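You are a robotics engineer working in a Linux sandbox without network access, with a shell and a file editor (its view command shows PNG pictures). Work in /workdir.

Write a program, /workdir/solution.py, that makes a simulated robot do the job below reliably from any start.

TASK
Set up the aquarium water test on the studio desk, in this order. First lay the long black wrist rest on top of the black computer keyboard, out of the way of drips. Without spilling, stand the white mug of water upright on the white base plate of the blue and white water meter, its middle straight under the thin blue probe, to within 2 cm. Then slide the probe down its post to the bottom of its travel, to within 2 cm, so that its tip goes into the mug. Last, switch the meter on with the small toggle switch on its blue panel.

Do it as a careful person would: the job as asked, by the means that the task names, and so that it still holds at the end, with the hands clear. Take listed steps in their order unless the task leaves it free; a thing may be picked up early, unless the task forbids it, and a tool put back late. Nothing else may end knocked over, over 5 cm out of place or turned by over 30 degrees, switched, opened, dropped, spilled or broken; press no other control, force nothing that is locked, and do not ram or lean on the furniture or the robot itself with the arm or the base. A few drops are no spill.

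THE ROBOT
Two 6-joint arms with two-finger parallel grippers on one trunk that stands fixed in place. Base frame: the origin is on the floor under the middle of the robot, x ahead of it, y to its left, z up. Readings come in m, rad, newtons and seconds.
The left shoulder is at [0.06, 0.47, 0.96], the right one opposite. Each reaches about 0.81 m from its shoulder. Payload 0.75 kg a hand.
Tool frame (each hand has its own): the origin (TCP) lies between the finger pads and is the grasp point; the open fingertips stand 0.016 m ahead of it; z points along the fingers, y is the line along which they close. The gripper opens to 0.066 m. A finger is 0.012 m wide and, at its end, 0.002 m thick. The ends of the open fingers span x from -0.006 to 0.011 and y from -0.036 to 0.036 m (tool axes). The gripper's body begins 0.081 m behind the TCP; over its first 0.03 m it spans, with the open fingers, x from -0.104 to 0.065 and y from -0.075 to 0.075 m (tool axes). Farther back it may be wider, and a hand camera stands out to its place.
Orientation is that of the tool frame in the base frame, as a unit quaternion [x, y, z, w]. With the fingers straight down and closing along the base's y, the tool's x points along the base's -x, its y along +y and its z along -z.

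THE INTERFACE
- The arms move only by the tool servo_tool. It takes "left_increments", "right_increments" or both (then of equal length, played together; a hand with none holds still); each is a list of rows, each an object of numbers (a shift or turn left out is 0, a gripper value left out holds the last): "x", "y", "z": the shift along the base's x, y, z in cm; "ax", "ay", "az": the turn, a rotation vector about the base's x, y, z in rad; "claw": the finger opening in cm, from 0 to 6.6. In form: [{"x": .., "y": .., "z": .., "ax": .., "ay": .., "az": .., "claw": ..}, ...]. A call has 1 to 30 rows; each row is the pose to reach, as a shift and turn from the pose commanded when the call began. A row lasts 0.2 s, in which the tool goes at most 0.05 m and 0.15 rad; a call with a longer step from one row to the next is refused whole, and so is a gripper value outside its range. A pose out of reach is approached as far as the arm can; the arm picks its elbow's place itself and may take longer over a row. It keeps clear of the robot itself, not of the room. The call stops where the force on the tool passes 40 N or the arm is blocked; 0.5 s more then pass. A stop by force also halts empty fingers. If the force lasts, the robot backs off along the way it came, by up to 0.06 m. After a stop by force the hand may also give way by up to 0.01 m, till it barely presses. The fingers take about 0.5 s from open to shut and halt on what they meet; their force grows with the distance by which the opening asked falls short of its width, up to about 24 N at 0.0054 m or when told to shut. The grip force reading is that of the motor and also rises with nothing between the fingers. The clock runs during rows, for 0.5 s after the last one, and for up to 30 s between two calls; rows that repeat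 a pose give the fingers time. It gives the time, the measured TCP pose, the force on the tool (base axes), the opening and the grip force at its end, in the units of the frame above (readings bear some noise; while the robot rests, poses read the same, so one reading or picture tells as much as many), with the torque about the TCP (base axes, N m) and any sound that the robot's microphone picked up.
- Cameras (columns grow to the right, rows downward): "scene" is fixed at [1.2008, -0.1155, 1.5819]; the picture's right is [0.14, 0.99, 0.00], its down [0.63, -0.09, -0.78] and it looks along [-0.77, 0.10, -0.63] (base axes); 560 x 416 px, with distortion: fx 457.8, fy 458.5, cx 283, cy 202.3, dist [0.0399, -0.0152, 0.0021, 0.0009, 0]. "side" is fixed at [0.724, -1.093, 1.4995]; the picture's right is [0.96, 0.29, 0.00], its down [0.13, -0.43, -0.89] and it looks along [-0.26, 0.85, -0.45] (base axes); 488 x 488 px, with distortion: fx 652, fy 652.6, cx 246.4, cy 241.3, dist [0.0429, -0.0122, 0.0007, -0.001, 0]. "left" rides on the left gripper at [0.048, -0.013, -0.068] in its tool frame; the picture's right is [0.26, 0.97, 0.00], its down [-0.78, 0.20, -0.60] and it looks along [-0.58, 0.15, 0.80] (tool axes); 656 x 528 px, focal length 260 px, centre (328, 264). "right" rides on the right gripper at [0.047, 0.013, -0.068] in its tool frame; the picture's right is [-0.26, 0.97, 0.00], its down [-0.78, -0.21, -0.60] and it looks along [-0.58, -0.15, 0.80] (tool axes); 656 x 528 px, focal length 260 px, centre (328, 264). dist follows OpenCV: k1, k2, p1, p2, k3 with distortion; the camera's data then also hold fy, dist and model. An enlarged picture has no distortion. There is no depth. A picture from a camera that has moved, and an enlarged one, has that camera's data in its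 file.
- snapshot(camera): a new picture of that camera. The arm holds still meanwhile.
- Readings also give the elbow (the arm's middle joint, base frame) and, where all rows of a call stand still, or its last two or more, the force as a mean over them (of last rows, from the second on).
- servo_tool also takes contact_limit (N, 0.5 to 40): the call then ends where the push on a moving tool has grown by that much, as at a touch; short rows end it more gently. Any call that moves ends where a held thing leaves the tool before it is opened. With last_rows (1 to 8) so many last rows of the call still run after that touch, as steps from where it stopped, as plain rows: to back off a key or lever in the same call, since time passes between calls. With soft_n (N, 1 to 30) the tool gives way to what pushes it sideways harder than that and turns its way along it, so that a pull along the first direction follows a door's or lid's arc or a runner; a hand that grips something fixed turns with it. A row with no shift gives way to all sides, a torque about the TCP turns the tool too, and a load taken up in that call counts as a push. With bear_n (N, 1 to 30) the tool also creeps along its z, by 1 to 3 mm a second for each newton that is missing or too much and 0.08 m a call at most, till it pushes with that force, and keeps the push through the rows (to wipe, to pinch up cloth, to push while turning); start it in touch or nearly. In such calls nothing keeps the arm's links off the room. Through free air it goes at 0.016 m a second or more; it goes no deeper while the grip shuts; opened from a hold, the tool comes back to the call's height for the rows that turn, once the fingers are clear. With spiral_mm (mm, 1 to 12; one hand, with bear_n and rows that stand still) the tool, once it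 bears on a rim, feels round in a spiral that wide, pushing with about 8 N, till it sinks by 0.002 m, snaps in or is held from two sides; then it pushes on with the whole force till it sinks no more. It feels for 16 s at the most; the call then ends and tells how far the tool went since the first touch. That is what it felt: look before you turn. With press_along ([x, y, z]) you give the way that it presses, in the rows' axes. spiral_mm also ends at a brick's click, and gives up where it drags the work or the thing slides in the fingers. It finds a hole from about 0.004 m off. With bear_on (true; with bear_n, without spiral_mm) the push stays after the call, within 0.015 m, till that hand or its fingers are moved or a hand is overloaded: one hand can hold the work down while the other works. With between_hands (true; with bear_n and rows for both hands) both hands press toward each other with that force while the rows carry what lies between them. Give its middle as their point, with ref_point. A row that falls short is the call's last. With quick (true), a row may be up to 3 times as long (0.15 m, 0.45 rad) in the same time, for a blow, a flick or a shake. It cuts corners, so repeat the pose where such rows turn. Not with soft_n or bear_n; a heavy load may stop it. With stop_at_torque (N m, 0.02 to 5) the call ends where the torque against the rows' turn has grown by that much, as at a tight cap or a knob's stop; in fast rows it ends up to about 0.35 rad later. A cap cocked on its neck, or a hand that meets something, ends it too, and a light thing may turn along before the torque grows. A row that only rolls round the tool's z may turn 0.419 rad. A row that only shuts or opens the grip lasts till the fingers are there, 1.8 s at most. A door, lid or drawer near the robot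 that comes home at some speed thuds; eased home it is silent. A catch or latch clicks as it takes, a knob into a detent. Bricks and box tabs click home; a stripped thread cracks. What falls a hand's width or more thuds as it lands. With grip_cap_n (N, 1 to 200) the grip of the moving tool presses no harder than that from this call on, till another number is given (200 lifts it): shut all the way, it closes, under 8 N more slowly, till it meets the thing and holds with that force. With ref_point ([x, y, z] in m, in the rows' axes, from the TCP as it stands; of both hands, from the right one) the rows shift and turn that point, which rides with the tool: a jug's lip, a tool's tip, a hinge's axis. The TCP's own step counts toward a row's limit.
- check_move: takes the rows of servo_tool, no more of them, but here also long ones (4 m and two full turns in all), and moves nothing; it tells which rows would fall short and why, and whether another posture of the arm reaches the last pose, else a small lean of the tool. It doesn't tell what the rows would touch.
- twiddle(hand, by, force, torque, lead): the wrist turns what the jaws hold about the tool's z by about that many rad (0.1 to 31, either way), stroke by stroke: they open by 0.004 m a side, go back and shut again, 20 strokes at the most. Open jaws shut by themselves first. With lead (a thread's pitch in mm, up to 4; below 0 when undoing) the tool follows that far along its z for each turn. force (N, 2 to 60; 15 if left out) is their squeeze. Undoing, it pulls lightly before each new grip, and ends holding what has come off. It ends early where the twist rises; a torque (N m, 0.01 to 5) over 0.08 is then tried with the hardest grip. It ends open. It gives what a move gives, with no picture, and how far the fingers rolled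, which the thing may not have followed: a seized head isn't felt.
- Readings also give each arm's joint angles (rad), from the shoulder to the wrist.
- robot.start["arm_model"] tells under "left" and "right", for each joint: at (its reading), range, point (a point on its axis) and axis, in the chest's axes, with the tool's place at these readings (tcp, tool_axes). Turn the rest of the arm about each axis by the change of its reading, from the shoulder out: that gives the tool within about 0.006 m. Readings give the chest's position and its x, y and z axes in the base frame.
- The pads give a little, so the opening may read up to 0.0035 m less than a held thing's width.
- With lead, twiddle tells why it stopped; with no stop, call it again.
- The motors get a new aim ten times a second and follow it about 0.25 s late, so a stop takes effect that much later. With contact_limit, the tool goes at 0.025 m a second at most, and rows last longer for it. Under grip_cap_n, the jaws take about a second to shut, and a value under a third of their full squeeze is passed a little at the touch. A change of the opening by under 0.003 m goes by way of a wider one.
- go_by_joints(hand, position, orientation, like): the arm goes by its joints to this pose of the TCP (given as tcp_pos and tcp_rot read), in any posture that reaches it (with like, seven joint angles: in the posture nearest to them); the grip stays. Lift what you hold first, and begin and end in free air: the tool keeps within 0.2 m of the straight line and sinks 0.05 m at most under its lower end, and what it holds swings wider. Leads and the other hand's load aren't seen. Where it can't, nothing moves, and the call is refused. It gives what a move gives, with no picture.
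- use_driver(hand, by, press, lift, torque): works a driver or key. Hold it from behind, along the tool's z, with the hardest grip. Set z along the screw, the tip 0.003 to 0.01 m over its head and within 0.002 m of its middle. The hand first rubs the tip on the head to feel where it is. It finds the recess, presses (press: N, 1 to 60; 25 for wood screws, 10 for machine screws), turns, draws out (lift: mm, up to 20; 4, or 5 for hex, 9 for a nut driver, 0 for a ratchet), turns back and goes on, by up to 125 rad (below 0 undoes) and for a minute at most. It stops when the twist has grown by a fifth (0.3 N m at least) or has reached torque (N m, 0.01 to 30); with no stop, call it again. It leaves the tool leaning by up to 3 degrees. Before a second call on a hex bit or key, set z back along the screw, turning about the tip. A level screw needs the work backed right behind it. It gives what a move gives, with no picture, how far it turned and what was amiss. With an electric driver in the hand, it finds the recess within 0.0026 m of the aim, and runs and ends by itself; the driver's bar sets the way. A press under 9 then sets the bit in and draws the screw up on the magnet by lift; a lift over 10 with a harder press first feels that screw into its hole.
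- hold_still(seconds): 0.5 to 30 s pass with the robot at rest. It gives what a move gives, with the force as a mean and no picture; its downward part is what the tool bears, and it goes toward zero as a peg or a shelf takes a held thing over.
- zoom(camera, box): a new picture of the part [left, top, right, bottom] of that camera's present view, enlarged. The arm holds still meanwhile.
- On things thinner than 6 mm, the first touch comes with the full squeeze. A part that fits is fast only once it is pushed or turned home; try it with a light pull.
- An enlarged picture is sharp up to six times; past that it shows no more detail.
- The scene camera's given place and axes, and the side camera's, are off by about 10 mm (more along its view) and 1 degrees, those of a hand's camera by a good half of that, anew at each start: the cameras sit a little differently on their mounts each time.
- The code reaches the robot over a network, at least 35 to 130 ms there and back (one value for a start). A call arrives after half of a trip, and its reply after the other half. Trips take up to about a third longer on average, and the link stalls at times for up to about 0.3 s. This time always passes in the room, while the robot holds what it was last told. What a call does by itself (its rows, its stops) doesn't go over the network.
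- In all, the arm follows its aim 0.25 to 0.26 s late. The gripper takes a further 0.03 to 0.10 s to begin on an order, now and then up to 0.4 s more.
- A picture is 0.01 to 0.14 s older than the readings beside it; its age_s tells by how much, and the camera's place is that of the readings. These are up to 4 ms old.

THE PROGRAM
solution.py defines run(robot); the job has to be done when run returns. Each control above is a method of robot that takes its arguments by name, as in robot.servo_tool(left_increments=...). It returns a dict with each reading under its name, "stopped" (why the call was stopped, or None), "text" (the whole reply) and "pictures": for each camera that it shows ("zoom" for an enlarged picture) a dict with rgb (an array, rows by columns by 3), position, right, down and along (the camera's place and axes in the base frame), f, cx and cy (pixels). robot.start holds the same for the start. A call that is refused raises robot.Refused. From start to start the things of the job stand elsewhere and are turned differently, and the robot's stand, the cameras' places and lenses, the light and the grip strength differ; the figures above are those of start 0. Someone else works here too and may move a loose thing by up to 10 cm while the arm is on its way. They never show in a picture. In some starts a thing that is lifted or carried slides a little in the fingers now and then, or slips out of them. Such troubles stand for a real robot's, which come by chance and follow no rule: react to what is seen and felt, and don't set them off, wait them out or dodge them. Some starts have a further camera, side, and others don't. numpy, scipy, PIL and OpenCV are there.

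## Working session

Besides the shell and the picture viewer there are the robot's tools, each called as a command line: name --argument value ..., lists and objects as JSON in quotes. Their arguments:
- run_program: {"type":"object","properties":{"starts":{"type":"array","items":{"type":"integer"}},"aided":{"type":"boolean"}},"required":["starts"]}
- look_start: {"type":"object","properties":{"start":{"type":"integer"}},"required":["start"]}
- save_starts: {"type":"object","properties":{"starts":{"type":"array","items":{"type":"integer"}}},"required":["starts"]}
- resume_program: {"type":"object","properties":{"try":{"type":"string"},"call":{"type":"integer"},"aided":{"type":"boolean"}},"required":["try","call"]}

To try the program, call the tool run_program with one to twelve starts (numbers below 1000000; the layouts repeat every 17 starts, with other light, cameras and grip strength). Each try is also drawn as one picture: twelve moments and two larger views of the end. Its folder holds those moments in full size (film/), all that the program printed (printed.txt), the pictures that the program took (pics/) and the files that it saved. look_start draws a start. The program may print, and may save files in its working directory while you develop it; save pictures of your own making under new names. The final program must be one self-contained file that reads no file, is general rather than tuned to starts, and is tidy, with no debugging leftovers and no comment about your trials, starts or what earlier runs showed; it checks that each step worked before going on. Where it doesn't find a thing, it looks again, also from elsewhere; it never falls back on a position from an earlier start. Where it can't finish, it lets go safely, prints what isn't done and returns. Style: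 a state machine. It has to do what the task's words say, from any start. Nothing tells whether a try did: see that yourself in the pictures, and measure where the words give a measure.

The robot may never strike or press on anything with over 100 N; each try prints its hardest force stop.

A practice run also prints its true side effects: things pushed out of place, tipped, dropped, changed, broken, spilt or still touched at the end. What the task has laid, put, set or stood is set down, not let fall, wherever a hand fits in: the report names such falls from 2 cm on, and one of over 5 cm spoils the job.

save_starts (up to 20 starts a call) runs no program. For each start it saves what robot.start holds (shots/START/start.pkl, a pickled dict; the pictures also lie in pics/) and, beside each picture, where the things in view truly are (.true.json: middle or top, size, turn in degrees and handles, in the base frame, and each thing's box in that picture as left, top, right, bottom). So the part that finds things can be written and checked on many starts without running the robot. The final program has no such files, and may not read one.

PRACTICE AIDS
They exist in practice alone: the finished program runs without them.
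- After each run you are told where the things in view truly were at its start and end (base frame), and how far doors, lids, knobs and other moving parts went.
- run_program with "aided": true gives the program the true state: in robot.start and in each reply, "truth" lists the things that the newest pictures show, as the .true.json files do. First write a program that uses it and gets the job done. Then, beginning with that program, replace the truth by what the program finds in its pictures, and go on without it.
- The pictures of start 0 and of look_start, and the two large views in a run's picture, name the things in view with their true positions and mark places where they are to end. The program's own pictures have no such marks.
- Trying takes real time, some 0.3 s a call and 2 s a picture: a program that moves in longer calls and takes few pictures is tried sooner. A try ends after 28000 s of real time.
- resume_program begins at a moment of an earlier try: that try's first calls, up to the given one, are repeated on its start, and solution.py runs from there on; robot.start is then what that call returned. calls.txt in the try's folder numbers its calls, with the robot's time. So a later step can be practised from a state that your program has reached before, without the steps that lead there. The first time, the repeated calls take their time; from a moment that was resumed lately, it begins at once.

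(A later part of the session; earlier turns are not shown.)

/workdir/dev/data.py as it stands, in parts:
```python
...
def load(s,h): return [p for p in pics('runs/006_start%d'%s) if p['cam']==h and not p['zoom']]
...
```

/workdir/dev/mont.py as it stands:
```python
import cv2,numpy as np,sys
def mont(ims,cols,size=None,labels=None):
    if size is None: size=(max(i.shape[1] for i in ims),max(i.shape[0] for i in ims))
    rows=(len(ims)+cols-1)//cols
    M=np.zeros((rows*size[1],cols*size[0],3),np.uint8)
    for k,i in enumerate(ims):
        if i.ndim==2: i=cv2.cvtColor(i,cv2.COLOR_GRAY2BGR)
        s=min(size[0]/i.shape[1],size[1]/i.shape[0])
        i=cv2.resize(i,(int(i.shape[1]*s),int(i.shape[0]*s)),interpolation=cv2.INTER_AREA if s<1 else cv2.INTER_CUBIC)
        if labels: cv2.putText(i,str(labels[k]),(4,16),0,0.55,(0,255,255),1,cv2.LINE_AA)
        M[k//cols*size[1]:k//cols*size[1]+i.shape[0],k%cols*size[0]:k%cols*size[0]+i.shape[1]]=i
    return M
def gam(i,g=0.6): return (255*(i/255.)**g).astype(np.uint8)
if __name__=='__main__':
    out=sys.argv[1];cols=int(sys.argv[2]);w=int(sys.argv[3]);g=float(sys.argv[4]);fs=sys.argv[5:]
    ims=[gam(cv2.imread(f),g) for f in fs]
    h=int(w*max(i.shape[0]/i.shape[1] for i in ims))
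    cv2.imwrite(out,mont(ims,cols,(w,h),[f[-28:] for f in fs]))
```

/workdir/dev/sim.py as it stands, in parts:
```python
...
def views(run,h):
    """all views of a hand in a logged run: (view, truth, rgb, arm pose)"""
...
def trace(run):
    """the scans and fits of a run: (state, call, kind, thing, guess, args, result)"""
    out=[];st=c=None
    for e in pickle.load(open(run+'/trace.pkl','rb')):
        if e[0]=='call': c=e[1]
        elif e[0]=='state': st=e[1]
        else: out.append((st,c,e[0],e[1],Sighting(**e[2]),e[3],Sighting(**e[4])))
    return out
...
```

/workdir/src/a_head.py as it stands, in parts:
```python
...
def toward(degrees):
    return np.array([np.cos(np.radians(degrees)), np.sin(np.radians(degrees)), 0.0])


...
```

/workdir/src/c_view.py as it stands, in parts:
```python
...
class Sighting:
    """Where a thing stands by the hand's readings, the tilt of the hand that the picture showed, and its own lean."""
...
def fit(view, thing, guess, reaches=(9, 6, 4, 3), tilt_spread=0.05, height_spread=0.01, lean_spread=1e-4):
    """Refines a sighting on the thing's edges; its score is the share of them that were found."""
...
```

```bash
cd /workdir && cat src/d_things.py
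```

```text
# ---------------------------------------------------------------- things

DESK = 0.79


class WristRest:
    """Its origin is the middle of its underside, with x along it."""

    HALF_LENGTH, HALF_WIDTH, HEIGHT = 0.21, 0.03, 0.016
    FACE, EXTENT, STEP = 0.013, 0.23, 0.003
    HULL = np.array(list(itertools.product((-0.21, 0.21), (-0.03, 0.03), (0.0, 0.016))))

    @staticmethod
    def score(plan, grey, blue):
        along, rough = plan.edges(grey, 0.04)
        long, short = plan.spread(along, 0, 0.003), plan.spread(-along, 0.003, 0)
        sides = [plan.mean(long, xs, (y, y), 0.2) for y in (-0.029, 0.029) for xs in ((-0.19, 0), (0, 0.19))]
        ends = [plan.spread(plan.mean(short, (x, x), (-0.021, 0.021), 0.2), 0.012, 0) for x in (-0.209, 0.209)]
        outline = np.prod(np.maximum(sides + ends, 0.02), 0) ** (1 / 6)
        return outline - plan.mean(rough, (-0.19, 0.19), (-0.018, 0.018), 0.3)

    @staticmethod
    def outline(eye):
        return [stroke((-0.2, -0.0298, 0.011), (0.2, -0.0298, 0.011), 50, LIGHT),
                stroke((0.2, 0.0248, 0.016), (-0.2, 0.0248, 0.016), 50, SHADING),
                stroke((0.206, -0.024, 0.015), (0.206, 0.024, 0.015), 10, ANY),
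                stroke((-0.206, 0.024, 0.015), (-0.206, -0.024, 0.015), 10, ANY)]


class Keyboard:
    """Its origin is the middle of its underside, with x along it."""

    KEYS = 0.021
    FACE, EXTENT, STEP = 0.015, 0.25, 0.003

    @staticmethod
    def score(plan, grey, blue):
        along, rough = plan.edges(grey, 0.06)
        long, short = plan.spread(along, 0, 0.003), plan.spread(-along, 0.003, 0)
        keys = [plan.mean(image, xs, (-0.036, 0.036), 0.2) for image in (long, short) for xs in ((-0.2, 0), (0, 0.2))]
        sides = [plan.spread(plan.mean(long, (-0.2, 0.2), (y, y), 0.2), 0, 0.003) for y in (-0.073, 0.073)]
        ends = [plan.spread(plan.mean(short, (x, x), (-0.066, 0.066), 0.2), 0.006, 0) for x in (-0.216, 0.216)]
        beyond = sum(plan.mean(rough, xs, (-0.05, 0.05), 0.2) for xs in ((-0.25, -0.235), (0.235, 0.25)))
        return np.prod(np.maximum(keys + sides + ends, 0.02), 0) ** (1 / 8) - 0.3 * beyond

    @classmethod
    def find(cls, view, guess, radius, yaw_range):
        """Like scan, with the yaw taken from the edges of the keys."""
        seen = scan(view, cls, guess, radius, yaw_range)
        plan = Plan(view, view.tilted(seen.tilt), seen.origin + Z * cls.FACE, seen.yaw, 0.21, 0.0015)
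        field = edge_field(blurred(sample(view.grey, plan.pixels), 1.0), 0.06) @ [1, 1j]
        keys = (np.abs(seen.local(plan.points)[..., 1]) < 0.06) & (cv2.erode(plan.clear, np.ones((5, 5))) > 0)
        seen.yaw -= np.degrees(np.angle(np.sum(field[keys] ** 2))) / 4
        return scan(view, cls, seen, 0.03)


class Mug:
    """Its origin is the middle of its foot; its yaw is where the handle points."""

    RADIUS, WALL, HEIGHT = 0.039, 0.003, 0.095
    MIDDLE = 0.019 * X
    FACE, EXTENT, STEP = HEIGHT, 0.05, 0.0015
    HULL = np.array([point + Z * height for height in (0.0, HEIGHT)
                     for point in [0.039 * toward(yaw) for yaw in range(0, 360, 30)] + [0.077 * X]])

    @classmethod
    def score(cls, plan, grey, blue):
        slope = np.gradient(sample(grey, plan.pixels))
        slope = slope * plan.clear / (np.hypot(*slope) + 0.06)
        reach = int(cls.EXTENT / plan.step)
        outward = plan.step * (np.indices([2 * reach + 1] * 2) - reach)
        distance = np.hypot(*outward) + 1e-9

        def rise(radius):
            ring = np.exp(-((distance - radius) / 0.0012) ** 2)
            ring /= ring.sum()
            total = sum(cv2.filter2D(part, -1, ring * way / distance) for part, way in zip(slope, outward))
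            return total / (cv2.filter2D(plan.clear, -1, ring) + 0.2)

        return np.sqrt(np.maximum(rise(cls.RADIUS - 0.0045), 0) * np.maximum(-rise(cls.RADIUS + 0.0005), 0))

    @classmethod
    def outline(cls, eye):
        angles = np.radians(np.arange(0, 360, 6))
        outward = np.c_[np.cos(angles), np.sin(angles), 0 * angles]
        rims = [(radius * outward + Z * (cls.HEIGHT - 0.0005), np.cross(Z, outward), np.full(len(angles), kind))
                for radius, kind in ((cls.RADIUS, LIGHT), (cls.RADIUS - cls.WALL, DARK))]
        return rims if eye[2] > 0.25 else rims[:1]

    @staticmethod
    def handle(view, mug):
        """Where the handle points in a view from straight above, by its two sides and its end."""
        yaws = np.arange(-180.0, 180.0, 2.0)
        turns = turn(Z * np.radians(-yaws)[:, None])

        def grey(start, end):
            points = mug.origin + np.linspace((*start, 0.075), (*end, 0.075), 8) @ turns
            return sample(view.grey, view.tilted(mug.tilt).project(points))

        sides = [grey((0.047, inner), (0.067, inner)) - grey((0.047, outer), (0.067, outer))
                 for inner, outer in ((0.0055, 0.0098), (-0.0055, -0.0098))]
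        steps = np.array([*sides, grey((0.0675, -0.005), (0.0675, 0.005)) - grey((0.0735, -0.005), (0.0735, 0.005))])
        edges = (steps / (np.abs(steps) + 0.15)).mean(2)
        darker = np.median(grey((0.036, 0), (0.038, 0))) - grey((0.047, 0), (0.067, 0)).mean(1)
        score = np.maximum(edges, -edges / 2).prod(0) ** (1 / 3) - np.maximum(darker - 0.5, 0) / 2
        return yaws[score.argmax()]

    @classmethod
    def grip(cls, heading):
        """From the mug's origin to where a hand with this heading pinches its wall."""
        return (cls.RADIUS - cls.WALL / 2) * toward(heading + 90) + Z * (cls.HEIGHT - 0.012)


class Meter:
    """Its origin is on the base plate under the probe, with x toward the post."""

    PLATE = 0.012
    PANEL_X, PANEL_Y, PANEL_Z = (-0.055, 0.085), (-0.165, -0.065), 0.04
    FACE, EXTENT, STEP = PANEL_Z, 0.2, 0.003
    KNOB, CARRIAGE, TRAVEL = np.array([-0.008, 0.0, 0.263]), 0.231, 0.103
    PIVOT, LEVER, THROW = np.array([-0.015, -0.09, PANEL_Z]), 0.026, np.radians(25)

    @classmethod
    def score(cls, plan, grey, blue):
        grey, blue = sample(grey, plan.pixels), sample(blue, plan.pixels)
        blue = np.clip(blue - np.median(blue[plan.clear > 0]), 0, 0.4) if plan.clear.any() else 0 * blue
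        grey -= np.median(grey[plan.clear > 0]) if plan.clear.any() else 0
        panel = np.minimum(*[plan.mean(blue, xs, (-0.162, -0.068)) for xs in ((-0.052, 0.024), (0.056, 0.082))])
        around = sum(plan.mean(blue, xs, ys) for xs, ys in (
            ((-0.07, -0.058), cls.PANEL_Y), ((0.088, 0.1), cls.PANEL_Y),
            (cls.PANEL_X, (-0.18, -0.168)), (cls.PANEL_X, (-0.062, -0.05))))
        plate = plan.mean(np.clip(grey, 0, 0.8), (-0.05, 0.06), (-0.04, 0.04))
        return panel - 0.4 * around + 0.1 * plate

    @classmethod
    def outline(cls, eye):
        front, left = (-0.012 if facing else -0.0025 for facing in (eye[0] < -0.065, eye[1] > 0.065))
        return [*frame((-0.0537, 0.0833), (-0.1641, -0.0665), 0.039, 16, BLUE),
                *frame((0.0305, 0.0494), (-0.1587, -0.0721), 0.039, 10, DARK),
                stroke((-0.0653, 0.06, front), (-0.0653, -0.06, front), 20, LIGHT),
                stroke((0.09, 0.0653, left), (-0.06, 0.0653, left), 20, LIGHT),
                stroke((0.0946, -0.04, -0.002), (0.0946, 0.06, -0.002), 12, LIGHT),
                *rod(eye, 0 * X, 0.0042, (0.12, 0.19), 10, BLUE),
                *rod(eye, 0.083 * X, 0.0068, (0.01, 0.12), 8, ANY)]

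    @staticmethod
    def bears(local):
        """Whether a mug with its middle here stands on the plate."""
        return -0.058 < local[0] < 0.06 and -0.04 < local[1] < 0.058

    @staticmethod
    def handle_clash(yaw):
        """By how many degrees a mug's handle misses the directions free of the housing and the fingers."""
        return max(0.0, min(abs(wrapped(yaw + 153)) - 10, abs(wrapped(yaw - 5)) - 35))

    @classmethod
    def drop(cls, view, meter):
        """How far down the probe is, by where its blue rod meets the carriage in a view from the side."""
        lens = view.tilted(meter.tilt)
        eye = meter.local(lens.place)
        heights = np.arange(0.06, 0.27, 0.001)
        beside = toward(bearing(eye) + 90) * np.arange(-0.006, 0.0061, 0.001)[:, None, None]
        blue = sample(view.blue, lens.project(meter.at(beside + Z * heights[:, None])))
        blue = np.clip(blue.max(0) - np.median(view.blue), 0, 0.6)
        ends = np.convolve(blue, np.r_[-np.ones(20), 0, np.ones(20)] / 20, "valid")
        top = heights[20 + ends.argmax()]
        require(ends.max() > 0.1, "the probe does not show")
        return cls.CARRIAGE - top - 0.009 * (eye[2] - top) / abs(eye[1])

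    @classmethod
    def is_on(cls, view, meter):
        """Whether the end of the switch's lever hides the blue panel on the far side, not on the near one."""
        patch = np.array(list(itertools.product((-0.002, 0, 0.002), (-0.002, 0, 0.002), [cls.LEVER])))
        ends = np.array([cls.PIVOT + patch @ turn(Y * angle).T for angle in (-cls.THROW, cls.THROW)])
        off, on = sample(view.blue, view.tilted(meter.tilt).project(meter.at(ends))).mean(1)
        require(abs(off - on) > 0.1, "the switch does not show")
        return on < off
```

```bash
cd /workdir && sed -n 1,420p src/e_job.py
```

```text
# ---------------------------------------------------------------- the job

class Hold:
    """A thing in a hand."""

    def __init__(self, arm, seen):
        self.arm, self.seen, self.pos, self.rot = arm, seen, arm.pos, arm.rot

    def pose(self, origin, yaw):
        """The hand's position and axes that put the thing there."""
        change = yawed(yaw - self.seen.yaw)
        return origin + change @ (self.pos - self.seen.origin), change @ self.rot

    def now(self):
        """Where the thing is if it has kept its place in the hand."""
        change = self.arm.rot @ self.rot.T
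        return Sighting(self.arm.pos + change @ (self.seen.origin - self.pos),
                        self.seen.yaw + np.degrees(turn_vector(change)[2]), self.seen.tilt)


class Job:
    """The state machine: each state is a method that acts, checks and returns the next state."""

    STEPS = ("laying the wrist rest on the keyboard", "standing the mug under the probe",
             "lowering the probe", "switching the meter on")
    VISITS = 8

    LEFT_VIEWS = [((0.36, 0.34, 1.13), 0), ((0.47, 0.33, 1.13), 0), ((0.41, 0.22, 1.16), 0), ((0.41, 0.46, 1.16), 0)]
    RIGHT_VIEWS = [((0.31, -0.15, 1.12), 10), ((0.39, -0.24, 1.15), 0), ((0.41, -0.33, 1.16), 0), ((0.38, -0.02, 1.15), 20)]
    FINGERTIP = np.array([0.008, 0.0, 0.018])
    STAGE, SEAT = np.array([-0.115, 0.075, 0.0]), np.array([-0.04, 0.04, 0.0])

    def __init__(self, robot):
        self.robot = robot
        self.left, self.right = Arm(robot, "left"), Arm(robot, "right")
        self.left_eye, self.right_eye = Eye(self.left), Eye(self.right)
        self.visits, self.done = Counter(), 0
        self.rest = self.keyboard = self.meter = self.mug = self.overview = self.drop = self.hold = None
        self.floor, self.desk = 0.0, np.inf

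    def run(self):
        state = self.find_rest
        while state:
            self.visits[state] += 1
            if self.visits[state] > self.VISITS:
                state = self.finish
            try:
                state = state()
            except (Trouble, self.robot.Refused) as trouble:
                print(f"{state.__name__}: {trouble}")
                state = self.recover

    def recover(self):
        self.let_go()
        return self.find_meter if self.done else self.find_rest

    def finish(self):
        self.let_go()
        with contextlib.suppress(Trouble, self.robot.Refused):
            self.park(self.right if self.done else self.left)
        print("Not done: " + "; ".join(self.STEPS[self.done:]) if self.STEPS[self.done:] else "The job is done.")

    def let_go(self):
        """Sets down what the working hand holds, opens it and draws it back."""
        arm = self.right if self.done else self.left
        with contextlib.suppress(Trouble, self.robot.Refused):
            if self.hold:
                arm.grip(0)
                if arm.width > EMPTY:
                    arm.lower(self.floor)
        self.hold = None
        with contextlib.suppress(Trouble, self.robot.Refused):
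            if arm.width > EMPTY:
                arm.grip(np.clip(arm.width + 0.02, 0.03, OPEN))
            if arm.pos[2] < DESK + 0.3:
                arm.withdraw()

    def park(self, arm):
        self.rise(arm)
        pos, heading = ((0.33, 0.47, 1.13), 20) if arm is self.left else self.RIGHT_VIEWS[0]
        arm.swing(np.array(pos), self.survey_axes(arm, heading))

    def rise(self, arm):
        """Takes a low hand up and toward its shoulder, clear of all that stands on the desk."""
        height = DESK + (0.2 if arm is self.left else 0.32)
        if arm.pos[2] < height:
            pos = np.r_[arm.pos[:2] + 0.04 * toward(bearing(arm.points[0] - arm.pos))[:2], height]
            arm.line(pos, arm.comfortable(pos, arm.rot))

    def survey_axes(self, arm, heading):
        return pointing(heading) if arm is self.left else pointing(heading, 35, 180)

    def survey(self, eye, state, first):
        """Views of the desk from above; each visit of a state begins at another one."""
        views = self.LEFT_VIEWS if eye.arm is self.left else self.RIGHT_VIEWS
        self.rise(eye.arm)
        for index in range(len(views)):
            pos, heading = views[(first + self.visits[state] - 1 + index) % len(views)]
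            eye.arm.swing(np.array(pos), self.survey_axes(eye.arm, heading))
            yield eye.look()

    # the wrist rest

    def find_rest(self):
        for view in self.survey(self.left_eye, self.find_rest, 0):
            self.rest = scan(view, WristRest, Sighting((0.46, 0.33, DESK), 90), 0.28, 60)
            if self.rest.score > 0.17:
                return self.find_keyboard
        raise Trouble("the wrist rest does not show")

    def find_keyboard(self):
        for view in self.survey(self.left_eye, self.find_keyboard, 1):
            rest = scan(view, WristRest, self.rest, 0.04, 6)
            keyboard = scan(view.without(WristRest, rest), Keyboard, Sighting((0.55, 0.33, DESK), 90), 0.24, 40)
            if keyboard.score > 0.14:
                break
        else:
            raise Trouble("the keyboard does not show")
        pos = keyboard.origin + [-0.03, -0.03, 0.19]
        self.left.swing(pos, self.left.comfortable(pos, pointing(keyboard.yaw, -10)))
        view = self.left_eye.look()
        self.overview = view.without(WristRest, scan(view, WristRest, self.rest, 0.04, 6))
        self.keyboard = scan(self.overview, Keyboard, keyboard, 0.05, 8)
        require(self.keyboard.score > 0.16, "the keyboard is not where it was")
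        return self.grasp_rest

    def grasp_rest(self):
        arm, rest = self.left, self.rest
        for height in (0.14, 0.075, 0.045):
            pos = rest.origin + Z * height
            arm.settle(pos, arm.comfortable(pos, rest.axes(rest.yaw, -10)), within=height / 40, claw=OPEN)
            view = self.left_eye.look()
            if height > 0.1:
                rest = fit(view, WristRest, scan(view, WristRest, rest, 0.05, 10))
            else:
                rest = fit(view, WristRest, rest, (6, 4, 3), 0.03, 0.005)
            require(rest.score > 0.7, "the wrist rest is not where it was")
        self.keyboard.tilt = rest.tilt
        self.keyboard = Keyboard.find(self.overview, self.keyboard, 0.05, 8)
        # Close to the keyboard, the far finger draws the wrist rest away from it on the way down.
        draw = 0.007 if -0.14 < rest.local(self.keyboard.origin)[1] < -0.08 else 0.0
        arm.line(rest.at([0, 0.001, 0.029]), speed=0.04)
        arm.line(rest.at([0, 0.001 + draw, 0.021]), speed=0.03)
        rest = fit(self.left_eye.look(), WristRest, rest, (18, 12, 6, 4, 3), 0.02, 0.003)
        require(rest.score > 0.6 and rest.local(arm.pos)[2] < 0.028, "the fingers are not around the wrist rest")
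        arm.grip(0)
        require(0.052 < arm.width < 0.064, "the fingers missed the wrist rest")
        self.desk = min(self.desk, rest.origin[2])
        self.floor = arm.pos[2] - rest.origin[2] + self.desk
        self.hold = Hold(arm, Sighting(rest.at(Y * rest.local(arm.pos)[1]), rest.yaw, rest.tilt))
        return self.lay_rest

    def lay_rest(self):
        arm, hold, keyboard = self.left, self.hold, self.keyboard

        def go(origin, yaw, height, speed):
            pos, rot = hold.pose(np.r_[origin[:2], self.desk + height], yaw)
            arm.line(arm.reachable(pos, rot), rot, speed)
            require(arm.width > 0.05, "the wrist rest slipped out")

        go(hold.seen.origin, hold.seen.yaw, 0.044, 0.06)
        for _ in range(3):
            go(keyboard.origin, keyboard.yaw, 0.042, 0.08)
            view = self.left_eye.look().without(WristRest, hold.now())
            near, anywhere = (scan(view, Keyboard, keyboard, *ranges) for ranges in ((0.025, 4), (0.12, 20)))
            if anywhere.score < max(0.14, near.score + 0.03):
                break
            keyboard = anywhere
        go(keyboard.origin, keyboard.yaw, Keyboard.KEYS, 0.04)
        self.rest, self.keyboard, self.hold = hold.now(), keyboard, None
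        arm.grip(OPEN)
        arm.withdraw(0.04)
        return self.check_rest

    def check_rest(self):
        pos = self.rest.origin + [-0.03, -0.04, 0.19]
        self.left.line(pos, self.left.comfortable(pos, self.rest.axes(self.rest.yaw, -10)))
        view = self.left_eye.look()
        rest = fit(view, WristRest, scan(view, WristRest, self.rest, 0.05, 10))
        self.keyboard.tilt = rest.tilt
        keyboard = Keyboard.find(view.without(WristRest, rest), self.keyboard, 0.12, 14)
        along, across, _ = np.abs(keyboard.local(rest.origin))
        require(rest.score > 0.6 and keyboard.score > 0.15, "the wrist rest and the keyboard do not show")
        require(along < 0.06 and across < 0.035 and abs(rest.yaw - keyboard.yaw) < 12,
                "the wrist rest is not squarely on the keyboard")
        self.park(self.left)
        self.done = 1
        return self.find_meter

    # the meter and the mug

    def find_meter(self):
        for view in self.survey(self.right_eye, self.find_meter, 1):
            meter = scan(view, Meter, Sighting((0.54, -0.25, DESK + Meter.PLATE), 0), 0.22, 40)
            self.meter = fit(view, Meter, meter, (12, 8, 5, 3, 2))
            if meter.score > 0.12 and self.meter.score > 0.45:
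                return (self.check_mug, self.check_probe, self.check_switch)[self.done - 1]
        raise Trouble("the meter does not show")

    def watch_meter(self, local, heading, lean=35, claw=OPEN):
        """Takes the hand to a place beside the meter and finds the meter anew from there."""
        self.right.line(self.meter.at(local), self.meter.axes(self.meter.yaw + heading, lean, 180), claw=claw)
        view = self.right_eye.look()
        meter = max((fit(view, Meter, guess, (12, 8, 5, 3, 2), 0.03, 0.005)
                     for guess in (self.meter, scan(view, Meter, self.meter, 0.03, 4))), key=lambda seen: seen.count)
        require(meter.score > 0.45, "the meter is not where it was")
        self.meter = meter
        return view

    def check_mug(self):
        view = self.watch_meter(((-0.08, 0.05, 0.3), (-0.1, 0.07, 0.24))[self.visits[self.check_mug] % 2], -25)
        meter = self.meter
        rim = scan(view, Mug, Sighting(meter.origin, self.mug.yaw if self.mug else 0, meter.tilt), 0.08)
        mug = fit(view, Mug, rim, (5, 3, 2), 0.003, 0.002)
        if not (self.mug and rim.score > 0.22 and mug.score > 0.4 and Meter.bears(meter.local(mug.origin))):
            return self.find_mug
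        self.mug = mug
        miss = apart(mug.origin, meter.origin)
        if max(miss, apart(mug.at(Mug.MIDDLE), meter.origin)) > 0.014 and self.visits[self.slide_mug] < 4:
            if np.linalg.norm(self.plan_push()[1]) > 0.003:
                return self.slide_mug
        if miss > 0.05:
            return self.grasp_mug
        require(miss < 0.019, "the mug cannot be pushed under the probe")
        self.done = 2
        return self.check_probe

    def find_mug(self):
        for view in self.survey(self.right_eye, self.find_mug, 0):
            rim = scan(view, Mug, Sighting((0.45, -0.12, DESK), 0, self.meter.tilt), 0.3)
            if rim.score > 0.25:
                self.mug = fit(view, Mug, rim, (4, 3, 2), 0.01, 0.005)
                require(not Meter.bears(self.meter.local(self.mug.origin)), "the mug is on the plate already")
                return self.grasp_mug
        raise Trouble("the mug does not show")

    def plan_grip(self):
        """The hand's heading at the mug, and the turn that brings the mug's handle clear of the meter."""
        arm, mug, plans = self.right, self.mug, []
        for heading in range(-40, 61, 5):
            joints = arm.solve(mug.origin + Mug.grip(heading), mug.axes(heading, 25, 180), arm.joints)
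            if abs(wrapped(mug.yaw - heading - 90)) > 45 and joints is not None and abs(joints[5]) < 2.9:
                for last in range(-35, 11, 5):
                    change = self.meter.yaw + last - heading
                    cost = 10 * Meter.handle_clash(mug.yaw + change - self.meter.yaw) + abs(heading - 15) + last
                    plans.append((cost, heading, change))
        require(plans, "the mug is out of reach")
        return min(plans)[1:]

    @staticmethod
    def see_rim(view, guess, height_spread=0.02):
        mug = fit(view, Mug, guess, (28, 18, 10, 6, 4, 3), 0.005, height_spread)
        require(mug.score > 0.4, "the mug is not where it was")
        return mug

    def grasp_mug(self):
        arm, mug = self.right, self.mug
        heading = min(15, bearing(mug.origin - arm.points[0]) - 10)
        rot = arm.comfortable(mug.origin + Z * 0.24, mug.axes(heading, 12, 180))
        arm.line(mug.origin + Z * 0.31 - rot @ self.right_eye.mount.place, rot)
        view = self.right_eye.look()
        rim = scan(view, Mug, mug, 0.05)
        mug = fit(view, Mug, rim, (5, 3, 2), 0.01, 0.005)
        require(rim.score > 0.25 and mug.score > 0.4, "the mug is not where it was")
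        mug.yaw = Mug.handle(view, mug)
        self.mug = mug
        heading, self.change = self.plan_grip()
        rot = mug.axes(heading, 25, 180)
        for height, claw in ((0.052, OPEN), (0.0, 0.04)):
            arm.settle(mug.origin + Mug.grip(heading) + Z * height, rot, within=0.004, speed=0.06, claw=claw)
            mug = self.see_rim(self.right_eye.look(), mug)
        arm.settle(mug.origin + Mug.grip(heading), rot, within=0.002, speed=0.04, claw=0.016)
        arm.grip(0)
        require(EMPTY < arm.width < 0.014, "the fingers missed the mug's wall")
        self.floor = arm.pos[2] - Meter.PLATE
        self.hold = Hold(arm, self.see_rim(self.right_eye.look(), mug))
        return self.carry_mug

    def carry_mug(self):
        arm, hold = self.right, self.hold
        start, yaw = self.meter.local(hold.seen.origin), hold.seen.yaw + self.change
        desk = hold.seen.origin[2]

        def go(local, yaw, height, speed=0.06):
            arm.settle(*hold.pose(np.r_[self.meter.at(local)[:2], desk + height], yaw), 0.005, speed)
            self.mug = hold.now()
            require(arm.width > EMPTY, "the mug slipped out")

        def watch():
            """Looks how the mug hangs in the fingers, and whether the meter is still in its place."""
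            view = self.right_eye.look()
            mug = self.see_rim(view, hold.now())
            require(hold.now().origin[2] - mug.origin[2] < 0.011, "the mug slides in the fingers")
            meter = fit(view.without(Mug, mug), Meter, self.meter, (18, 12, 8, 5, 3, 2), 0.01, 0.003)
            require(meter.score > 0.3, "the meter is not where it was")
            self.meter = meter

        go(start, hold.seen.yaw, 0.022, 0.04)
        if start[0] > self.STAGE[0] + 0.01:
            go([self.STAGE[0], start[1], 0], hold.seen.yaw, 0.022)
        go(self.STAGE, yaw, 0.028)
        require(Meter.handle_clash(yaw - self.meter.yaw) < 8, "the mug needs another grip to turn its handle")
        watch()
        go(self.SEAT, yaw, 0.028)
        watch()
        arm.line(arm.pos - Z * 0.012, speed=0.03)
        arm.lower(self.floor)
        self.mug, self.hold = hold.now(), None
        arm.grip(0.03)
        arm.withdraw()
        return self.check_mug

    def plan_push(self):
        """The hand's heading behind the mug, and the shift toward the probe that two fingertips can give it."""
        mug = self.mug
        way = (self.meter.origin - mug.at(Mug.MIDDLE / 2)) * [1, 1, 0]
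        wanted = wrapped(bearing(way) - self.meter.yaw)
        course = toward(self.meter.yaw + np.clip(wanted, -75, 0))
        return self.meter.yaw + np.clip(wanted, -50, -25), course * max(0.0, way @ course)

    def slide_mug(self):
        """Pushes the mug under the probe with both fingertips, low on its wall."""
        arm, mug = self.right, self.mug
        heading, shift = self.plan_push()
        rot, back = self.meter.axes(heading, 35, 180), -toward(heading)
        touch = 0.0335 * back + Z * 0.02 - pointing(heading, 35, 180) @ self.FINGERTIP
        for height in (0.11, 0.06):
            arm.line(mug.origin + touch + 0.022 * back + Z * height, rot, claw=0.04)
            mug = self.see_rim(self.right_eye.look(), mug, 0.004)
        arm.line(mug.origin + touch + 0.018 * back, rot, speed=0.08)
        for share in (0.0, 0.6, 0.85, 1.0):
            arm.line(mug.origin + touch + share * shift, rot, speed=0.03)
        arm.withdraw()
        return self.check_mug

    # the probe and the switch

    def check_probe(self):
        self.drop = Meter.drop(self.watch_meter((-0.08, -0.1, 0.3), 0), self.meter)
        if self.drop < Meter.TRAVEL - 0.012:
            return self.lower_probe
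        self.done = 3
        return self.check_switch

    def lower_probe(self):
        arm, drop = self.right, max(0.0, self.drop)
        self.watch_meter((-0.05, 0.005, 0.31), -10)
        knob, rot = self.meter.at(Meter.KNOB - Z * drop), self.meter.axes(self.meter.yaw - 10, 35, 180)
        arm.line(knob - 0.04 * rot[:, 2], rot, claw=0.04)
        arm.settle(knob, rot, within=0.0015, speed=0.05)
        arm.grip(0)
        require(0.01 < arm.width < 0.022, "the fingers missed the probe's knob")
        arm.line(arm.pos - Z * (Meter.TRAVEL - drop + 0.008), rot, speed=0.04)
        arm.grip(0.04)
        arm.withdraw(0.1)
        return self.check_probe

    def check_switch(self):
        view = self.watch_meter((-0.055, -0.1, 0.15), 0, 30)
        if not Meter.is_on(view, self.meter):
            return self.flip_switch
        self.done = 4
        return self.finish

    def flip_switch(self):
        """Comes down well before the lever and pushes it over with the edge of the shut fingers."""
        arm = self.right
        behind = Meter.PIVOT - pointing(0, 27, 180) @ self.FINGERTIP
        self.watch_meter(behind + [-0.035, 0, 0.05], 0, 27, claw=0.003)
        self.watch_meter(behind + [-0.035, 0, 0.016], 0, 27, claw=0.003)
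        rot = self.meter.axes(self.meter.yaw, 27, 180)
        arm.settle(self.meter.at(behind + [-0.025, 0, 0.014]), rot, within=0.0015, speed=0.04)
        arm.line(self.meter.at(behind + [0.006, 0, 0.014]), rot, speed=0.03)
        arm.line(self.meter.at(behind + [-0.025, 0, 0.03]), rot, speed=0.05)
        return self.check_switch


def run(robot):
    Job(robot).run()
```

```bash
cd /workdir && cat src/*.py > solution.py && cat dev/rec.py dev/exp_mug.py dev/ts.py dev/tr.py dev/an35.py dev/jumps.py; ls runs dev
```

```text
_run = run
_LOG = []
class _Rec:
    def __init__(s, robot):
        s._r = robot; s.start = robot.start; s.Refused = robot.Refused; s.log = [('start', {}, robot.start)]; s.truth = {}; s._note(robot.start)
    def _note(s, rep):
        for t in rep.get('truth', []): s.truth[t['name']] = t
    def __getattr__(s, name):
        def call(**k):
            rep = getattr(s._r, name)(**k); s.log.append((name, k, rep)); s._note(rep); _LOG.append(('call', len(s.log) - 1))
            extra = [l for l in rep['text'].split('\n') if not l.startswith(('left_', 'right_', 'chest', 't:', 'left joints', 'right joints', 'taken', 'zoom', 'truth')) and 'times; it has' not in l]
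            if extra or rep.get('stopped'): print('   [%d] %s %s' % (len(s.log) - 1, rep.get('stopped'), ' | '.join(extra)[:200]))
            return rep
        return call
def _wrap(f):
    def g(view, thing, guess, *a):
        r = f(view, thing, guess, *a); _LOG.append((f.__name__, thing.__name__, copy.deepcopy(vars(guess)), a, copy.deepcopy(vars(r)))); return r
    return g
scan, fit = _wrap(scan), _wrap(fit)
def _state(n):
    f = getattr(Job, n)
    def g(self):
        _LOG.append(('state', n)); return f(self)
    g.__name__ = n; setattr(Job, n, g)
for _n in [n for n in dir(Job) if n.split('_')[0] in ('find', 'grasp', 'lay', 'check', 'carry', 'slide', 'lower', 'flip', 'recover', 'finish')]: _state(_n)
def run(robot):
    import pickle
    np.set_printoptions(precision=4, suppress=True, linewidth=200)
    r = _Rec(robot)
    try: _run(r)
    finally: pickle.dump(r.log, open('log.pkl', 'wb')); pickle.dump(_LOG, open('trace.pkl', 'wb'))


_Job = Job
class Job(_Job):
    """dev: skips the wrist rest, lets the mug fall on the way to the plate, stops after the mug"""
    def find_rest(self):
        self.done = 1; self.rng = np.random.default_rng(int(abs(self.right.pos[0]) * 1e6) + int(abs(self.right.pos[1]) * 1e4))
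        arm = self.right; settle = arm.settle; self.drops = 0
        def hooked(pos, rot, *a, **k):
            if self.hold and self.drops < 1 and apart(self.hold.now().origin, self.meter.at(self.STAGE)) < .015 and apart(pos, arm.pos) > .05:
                self.drops += 1; f = self.rng.uniform(0.25, 0.75); print('drop at', round(f, 2))
                arm.line(arm.pos + f * (pos - arm.pos), rot, 0.06); self.mug = self.hold.now()
                arm.send([{"x": 0.0}] * 2, 0.014); arm.grip(0); print('width', arm.width); raise Trouble('dropped')
            return settle(pos, rot, *a, **k)
        arm.settle = hooked
        return self.find_meter
    def check_probe(self): return None
"""short trace: state sequence, lowest scores, printed troubles"""
import sys,pickle,numpy as np
AB={'find_rest':'fr','find_keyboard':'fk','grasp_rest':'gr','lay_rest':'lr','check_rest':'cr','find_meter':'fM','check_mug':'cm','find_mug':'fm','grasp_mug':'gm','carry_mug':'ym','slide_mug':'sm','check_probe':'cp','lower_probe':'lp','check_switch':'cs','flip_switch':'fs','recover':'REC','finish':'end'}
for run in sys.argv[1:]:
    L=pickle.load(open(run+'/log.pkl','rb'));E=pickle.load(open(run+'/trace.pkl','rb'))
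    print(run[5:],'t=%.0f'%[r['t'] for n,k,r in L if 't' in r][-1],' '.join(AB.get(e[1],e[1]) for e in E if e[0]=='state'))
"""prints the trace of a run: states, scans and fits, with errors against the truth if aided"""
import sys,pickle,numpy as np
NAMES={'WristRest':'wrist rest','Keyboard':'computer keyboard','Mug':'mug','Meter':'water meter sample stand'}
def origin(thing,t):
    if thing=='Meter': return np.array(t['top'])
    c=np.array(t['centre'])
    if thing=='Mug': y=np.radians(t['yaw']);return c-[.019*np.cos(y),.019*np.sin(y),.0475]
    return c-[0,0,.008 if thing=='WristRest' else .011]
for run in sys.argv[1:]:
    L=pickle.load(open(run+'/log.pkl','rb'));T={t['name']:t for t in L[0][2].get('truth',[])};o='';print('==',run,'t=',[r['t'] for n,k,r in L if 't' in r][-1])
    for e in pickle.load(open(run+'/trace.pkl','rb')):
        if e[0]=='call':
            c=e[1]
            for t in L[c][2].get('truth',[]): T[t['name']]=t
            if L[c][0]=='snapshot': o+=' #%d'%c
        elif e[0]=='state': o+='\n'+e[1]+':'
        else:
            r=e[4];o+=' %s%s %.2f'%(e[0][0],e[1][:2],r['score'])
            if e[0]=='fit': o+='/%d'%r['count']
            if NAMES[e[1]] in T and (e[0]=='fit' or e[1]=='Keyboard'): o+='(%d,%d,%d)'%tuple(np.round(1e3*(r['origin']-origin(e[1],T[NAMES[e[1]]]))))
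    print(o[1:])
"""mug in the meter's frame after each call in the mug states"""
from sim import *
def mugtrace(run,states=('carry_mug','slide_mug','grasp_mug','recover')):
    L=pickle.load(open(run+'/log.pkl','rb'));T={t['name']:t for t in L[0][2]['truth']};st=None;print('==',run)
    for e in pickle.load(open(run+'/trace.pkl','rb')):
        if e[0]=='state': st=e[1]
        elif e[0]=='call':
            n,k,r=L[e[1]]
            for t in r.get('truth',[]): T[t['name']]=t
            if st in states and 'right_tcp_pos' in r and 'water meter sample stand' in T and 'mug' in T:
                M=true_origin('Meter',T);m=true_origin('Mug',T);fresh='mug' in [t['name'] for t in r.get('truth',[])]
                print(e[1],st[:5],n[:4],'tcp',(1e3*(r['right_tcp_pos']-M)).round().astype(int),'w%.1f'%(1e3*r['right_gripper_width']),('mug %s %.0f'%((1e3*(m-M)).round().astype(int),T['mug']['yaw'])) if fresh else '', 'F',np.round(r['right_contact_force']).astype(int))
if __name__=='__main__':
    for run in sys.argv[2:]: mugtrace(run,sys.argv[1].split(','))
"""things that moved while no hand was near, and grip-force drop-outs"""
import sys,pickle,numpy as np,glob
for run in sys.argv[1:]:
    L=pickle.load(open(run+'/log.pkl','rb'));T={};o=[];P=None;w={}
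    for i,(n,k,r) in enumerate(L):
        if 'left_tcp_pos' in r: P=np.array([r['left_tcp_pos'],r['right_tcp_pos']])
        for t in r.get('truth',[]):
            if 'key' in t['name'].split()[-1:] or 'centre' not in t: continue
            c=np.array(t['centre'])
            if t['name'] in T and np.linalg.norm(c-T[t['name']])>.008 and np.linalg.norm(P-c,axis=1).min()>.1 and 'water meter ' not in t['name']: o.append('%d %s %s'%(i,t['name'],(1e3*(c-T[t['name']])).round()))
            T[t['name']]=c
    if o: print(run,o)
dev:
M.npy
an1.py
an10.py
an11.py
an12.py
an13.py
an14.py
an15.py
an16.py
an17.py
an18.py
an19.py
an2.py
an20.py
an21.py
an22.py
an23.py
an24.py
an25.py
an26.py
an27.py
an28.py
an29.py
an3.py
an30.py
an31.py
an32.py
an33.py
an34.py
an35.py
an36.py
an37.py
an38.py
an39.py
an4.py
an40.py
an41.py
an42.py
an43.py
an44.py
an45.py
an5.py
an6.py
an7.py
an8.py
an9.py
base.py
data.py
exp_arm.py
exp_mug.py
hov.pkl
jumps.py
kin.py
m1.png
m2.png
meterviews.pkl
mont.py
mounts.pkl
old
plot.py
rec.py
sh2.py
show.py
sim.py
summ.py
t1.py
t2.py
t3.py
tr.py
ts.py
vis.py
x.pkl

runs:
002_start0
003_start4
004_start4
005_start1
006_start0
006_start12
006_start13
006_start14
006_start16
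006_start2
006_start3
006_start5
006_start6
006_start7
006_start8
006_start9
007_start8
008_start8
009_start8
010_start11
010_start16
010_start3
010_start6
011_start10
011_start15
011_start17
011_start18
011_start19
011_start21
011_start22
011_start24
012_start10
012_start21
013_start10
013_start18
013_start24
013_start29
013_start31
013_start37
014_start18
014_start24
014_start31
014_start37
014_start40
```

```bash
cd /workdir && python3 dev/tr.py runs/014_start18 runs/014_start24 runs/014_start37 | grep -E "==|grasp_mug|carry" | cut -c1-260 | head -24; for r in runs/014*; do echo $r; grep -v "^   \[" $r/printed.txt | sort | uniq -c | sort -rn | head -5; done
```

```text
== runs/014_start18 t= 244.2
grasp_mug: #10 sMu 0.58 fMu 0.71/85(2,0,6) #12 fMu 0.84/41(0,6,5) #14 fMu 0.80/32(0,6,2) #17 fMu 0.85/22(-1,7,2)
carry_mug: #21 fMu 0.85/22(1,6,4) fMe 1.00/22(4,8,7)
grasp_mug: #38 sMu 0.60 fMu 0.59/71(-11,1,3) #40 fMu 0.52/25(-10,6,1) #42 fMu 0.30/11(-10,6,3)
grasp_mug: #56 sMu 0.59 fMu 0.60/72(-10,2,3) #59 fMu 0.54/26(-9,6,1) #61 fMu 0.34/13(-8,7,1)
grasp_mug: #73 sMu 0.58 fMu 0.62/75(-9,2,3) #75 fMu 0.35/17(-6,4,7)
grasp_mug: #87 sMu 0.19 fMu 0.35/42(-11,0,16)
grasp_mug: #99 sMu 0.60 fMu 0.67/80(-10,1,3) #102 fMu 0.52/25(-9,6,1) #104 fMu 0.27/10(-9,7,1)
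grasp_mug: #118 sMu 0.56 fMu 0.62/74(-10,2,3) #121 fMu 0.46/22(-9,7,1) #123 fMu 0.27/10(-9,6,3)
grasp_mug: #137 sMu 0.56 fMu 0.62/75(-9,2,4) #140 fMu 0.42/20(-7,4,6) #142 fMu 0.33/12(-8,4,7)
== runs/014_start24 t= 239.4
grasp_mug: #10 sMu 0.54 fMu 0.70/84(4,6,8) #12 fMu 0.79/37(4,3,4) #14 fMu 0.83/35(4,2,1) #17 fMu 1.00/27(2,3,1)
carry_mug: #21 fMu 0.79/22(2,1,3) fMe 1.00/21(9,11,5)
grasp_mug: #40 sMu 0.56 fMu 0.45/54(-12,4,6) #42 fMu 0.36/17(-9,0,9)
grasp_mug: #58 sMu 0.53 fMu 0.50/60(-12,4,8) #60 fMu 0.35/16(-8,1,9)
grasp_mug: #76 sMu 0.44 fMu 0.47/56(-8,5,8) #78 fMu 0.38/17(-9,1,8)
grasp_mug: #90 sMu 0.40 fMu 0.40/48(-10,6,8)
grasp_mug: #104 sMu 0.55 fMu 0.49/59(-14,5,5) #106 fMu 0.35/16(-8,1,9)
grasp_mug: #122 sMu 0.54 fMu 0.44/53(-12,4,8) #124 fMu 0.34/16(-9,1,9)
grasp_mug: #140 sMu 0.28 fMu 0.46/55(-9,7,13) #143 fMu 0.35/16(-8,1,8)
== runs/014_start37 t= 230.6
grasp_mug: #10 sMu 0.62 fMu 0.71/84(3,-6,4) #12 fMu 0.91/41(3,-6,4) #14 fMu 0.86/36(3,-7,2) #19 fMu 0.97/28(2,-7,1)
carry_mug: #24 fMu 0.93/26(-1,-7,0) fMe 1.00/23(0,-7,0)
grasp_mug: #45 sMu 0.14 fMu 0.22/26(164,-172,20)
runs/014_start18
      7 grasp_mug: the mug is not where it was
      1 width 0.0051
      1 drop at 0.3
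      1 carry_mug: dropped
      1 Not done: standing the mug under the probe; lowering the probe; switching the meter on
runs/014_start24
      7 grasp_mug: the mug is not where it was
      1 width 0.0051
      1 drop at 0.48
      1 carry_mug: dropped
      1 Not done: standing the mug under the probe; lowering the probe; switching the meter on
runs/014_start31
      7 grasp_mug: the mug is not where it was
      1 width 0.0056
      1 drop at 0.49
      1 carry_mug: dropped
      1 Not done: standing the mug under the probe; lowering the probe; switching the meter on
runs/014_start37
      4 find_mug: the mug does not show
      3 grasp_mug: the mug is not where it was
      1 width 0.0041
      1 drop at 0.54
      1 carry_mug: dropped
runs/014_start40
      1 width 0.0035
      1 drop at 0.71
      1 carry_mug: dropped
```

```bash
cd /workdir && cat dev/sim.py && sed -n 1,30p dev/an45.py
```

```text
import sys; sys.path.insert(0,'dev')
import glob,pickle,time
from mont import *
exec(''.join(open(f).read() for f in sorted(glob.glob('src/*.py'))))
np.set_printoptions(precision=4,suppress=True,linewidth=200)
STARTS=[0,2,3,5,6,7,8,9,12,13,14,16]
class FakeRobot: pass
def views(run,h):
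    """all views of a hand in a logged run: (view, truth, rgb, arm pose)"""
    L=pickle.load(open(run+'/log.pkl','rb'));r=FakeRobot();r.start=L[0][2];arm=Arm(r,h);eye=Eye(arm);out=[];T={}
    for i,(n,k,rep) in enumerate(L):
        if h+'_tcp_pos' in rep: arm.read(rep)
        for t in rep.get('truth',[]): T[t['name']]=t
        if h in rep.get('pictures',{}):
            if i==0: eye.fields=[]
            v=eye.view(rep['pictures'][h]);v.rgb=rep['pictures'][h]['rgb'];v.truth=dict(T);v.rot=arm.rot;v.width=arm.width;v.mount=eye.mount;v.given=eye.given;v.call=i;out.append(v)
    return out
def cached(s,h,run='006'):
    return views('runs/%s_start%d'%(run,s),h)
def shown(v,g=.6):
    im=gam(v.rgb[...,::-1],g).copy();im[v.clear<.5]=im[v.clear<.5]*.6+np.array([60,0,0]);return im
def draw(im,v,seen,thing,col=(0,255,0),k=1):
    lens=v.tilted(seen.tilt);P=np.concatenate([e[0] for e in thing.outline(seen.local(lens.place))])
    for u in lens.project(seen.at(P)):
        if np.abs(u).max()<2000: cv2.circle(im,tuple(((u+.5)*k-.5).round().astype(int)),1,col,-1)
def trace(run):
    """the scans and fits of a run: (state, call, kind, thing, guess, args, result)"""
    out=[];st=c=None
    for e in pickle.load(open(run+'/trace.pkl','rb')):
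        if e[0]=='call': c=e[1]
        elif e[0]=='state': st=e[1]
        else: out.append((st,c,e[0],e[1],Sighting(**e[2]),e[3],Sighting(**e[4])))
    return out
def true_origin(thing,T):
    t=T[{'WristRest':'wrist rest','Keyboard':'computer keyboard','Mug':'mug','Meter':'water meter sample stand'}[thing]]
    if thing=='Meter': return np.array(t['top'])
    c=np.array(t['centre'])
    if thing=='Mug': return c-.019*toward(t['yaw'])-Z*.0475
    return c-[0,0,.008 if thing=='WristRest' else .011]
from sim import *
for run in ['runs/014_start%d'%s for s in (24,18,31,40)]+['runs/011_start15','runs/011_start17','runs/013_start10']:
    V={v.call:v for v in views(run,'right')};tr=[t for t in trace(run) if t[3]=='Mug' and t[2]=='fit' and t[0] in('grasp_mug','carry_mug')];o=run[9:];prev=None;n=0
    for st,c,k,th,g,a,r in tr:
        v=V[c];top=v.lens.place[2]>1.05
        if top: n+=1
        if n>2: break
        if top: f=fit(v,Mug,r,(8,5,3,2),.003,.005,.2)
        else:
            if st=='grasp_mug': g=Sighting(prev.origin,prev.yaw,prev.tilt,prev.lean)
            f=fit(v,Mug,g,(28,18,10,6,4,3),.003,.02,.2)
        prev=f;o+=('\n   ' if top else ' | ')+'%s t%s %.2f>%.2f %s'%(st[0],v.truth['mug'].get('tilt',0),r.score,f.score,np.degrees(f.lean[:2]).round().astype(int))
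    print(o)
```

```bash
cd /workdir && cat > dev/an46.py <<'EOF'
from sim import *
rng=np.random.default_rng(0);rows=[]
for run in ['runs/011_start%d'%s for s in (15,17,18,19,21,22)]+['runs/013_start%d'%s for s in (29,31,37)]:
    V={v.call:v for v in views(run,'right')};tr=[t for t in trace(run) if t[3]=='Mug' and t[2]=='fit' and t[0]=='grasp_mug']
    for n,(st,c,k,th,g,a,r) in enumerate(tr[1:3]):
        for _ in range(14):
            d=rng.uniform(.01,.1);gg=Sighting(r.origin+d*toward(rng.uniform(0,360)),r.yaw,r.tilt)
            f=fit(V[c],Mug,gg,*a);rows.append((n,d,f.score,f.count,np.linalg.norm(f.origin-r.origin),np.linalg.norm(f.origin-gg.origin)))
R=np.array(rows)
for n in (0,1):
    r=R[R[:,0]==n];good=r[:,4]<.004
    print(n,'found',good.sum(),'of',len(r),'max d found',r[good,1].max() if good.any() else 0)
    print(' bad scores',np.sort(r[~good,2])[::-1][:20].round(2));o=np.argsort(-r[~good,2])[:20];print(' counts',r[~good][o,3],'\n moved',(1e3*r[~good][o,5]).round())
EOF
python3 dev/an46.py
```

```text
0 found 10 of 126 max d found 0.022712190121092844
 bad scores [1.   0.5  0.5  0.47 0.46 0.44 0.44 0.42 0.38 0.36 0.36 0.36 0.35 0.34 0.33 0.31 0.31 0.3  0.3  0.3 ]
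 counts [ 1.  5.  6.  9.  6. 14. 21.  5.  3. 17. 10. 16.  9. 12. 14. 10. 10.  7. 13.  6.] 
 moved [ 0. 47. 31. 28. 33. 21. 12. 14. 14. 13. 26. 50. 27. 23. 13. 22. 18.  8. 18. 10.]
1 found 4 of 126 max d found 0.016620661479756882
 bad scores [0.43 0.4  0.38 0.38 0.35 0.35 0.34 0.34 0.33 0.33 0.33 0.32 0.3  0.29 0.29 0.29 0.28 0.28 0.28 0.27]
 counts [12.  6. 15.  3. 14. 14. 13. 15.  8.  4.  4. 13.  8. 11.  4.  6. 10. 33. 11. 28.] 
 moved [ 5. 45. 20.  9. 11. 22.  9. 11.  6. 11.  8. 20. 18.  6. 30.  9. 12.  7. 11.  7.]
```

```bash
cd /workdir && cat > dev/an47.py <<'EOF'
"""height of the wrist rest before and after its release, and sounds"""
from sim import *
for run in sys.argv[1:]:
    L=pickle.load(open(run+'/log.pkl','rb'));T={t['name']:t for t in L[0][2]['truth']};st=None;o=[]
    for e in pickle.load(open(run+'/trace.pkl','rb')):
        if e[0]=='state': st=e[1]
        elif e[0]=='call':
            n,k,r=L[e[1]]
            for t in r.get('truth',[]): T[t['name']]=t
            if st=='lay_rest' and n=='servo_tool':
                t=T['wrist rest'];o.append('%.1f/%.1f t%.1f F%.0f%s'%(1e3*(r['left_tcp_pos'][2]-.79),1e3*(t['centre'][2]-.798),t.get('tilt',0),r['left_contact_force'][2],' CLICK' if 'click' in r['text'] else ''))
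    print(run[5:],' | '.join(o[-4:]))
EOF
python3 dev/an47.py runs/011* runs/010*
```

```text
011_start10 55.4/36.0 t1.0 F-2 | 40.1/21.0 t1.0 F4 | 39.1/17.0 t1.0 F4 | 77.4/17.0 t1.0 F-9
011_start15 59.2/33.0 t1.0 F-3 | 41.5/16.0 t1.0 F9 CLICK | 41.2/16.0 t1.0 F4 | 78.4/16.0 t1.0 F-6
011_start17 60.9/41.0 t1.0 F3 | 38.9/20.0 t1.0 F-0 | 39.2/17.0 t1.0 F-3 | 68.5/17.0 t1.0 F-1
011_start18 56.0/38.0 t1.0 F-2 | 40.3/22.0 t1.0 F3 | 39.9/16.0 t1.0 F4 | 76.7/16.0 t1.0 F-9
011_start19 56.2/36.0 t1.0 F-1 | 40.0/19.0 t1.0 F4 | 38.4/16.0 t1.0 F3 | 79.0/16.0 t1.0 F-8
011_start21 54.7/35.0 t1.0 F-1 | 39.2/20.0 t0.0 F4 | 38.6/16.0 t1.0 F5 | 77.6/16.0 t1.0 F-10
011_start22 52.7/34.0 t1.0 F-1 | 38.4/20.0 t1.0 F4 | 38.4/16.0 t1.0 F-1 | 76.7/16.0 t1.0 F-8
011_start24 54.2/36.0 t1.0 F-1 | 36.5/18.0 t0.0 F2 | 37.8/17.0 t1.0 F-2 | 73.3/17.0 t1.0 F-1
010_start11 60.4/39.0 t0.0 F-1 | 40.1/19.0 t1.0 F6 | 39.5/16.0 t1.0 F0 | 78.2/16.0 t1.0 F-8
010_start16 51.4/34.0 t0.0 F-2 | 35.4/18.0 t0.0 F5 CLICK | 34.9/16.0 t1.0 F4 | 72.4/16.0 t1.0 F-9
010_start3 59.4/36.0 t1.0 F0 | 40.3/17.0 t1.0 F6 | 39.8/16.0 t1.0 F5 | 77.6/16.0 t1.0 F-8
010_start6 54.9/37.0 t0.0 F-1 | 34.8/17.0 t1.0 F5 | 34.4/16.0 t1.0 F1 | 73.4/16.0 t1.0 F-10
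```

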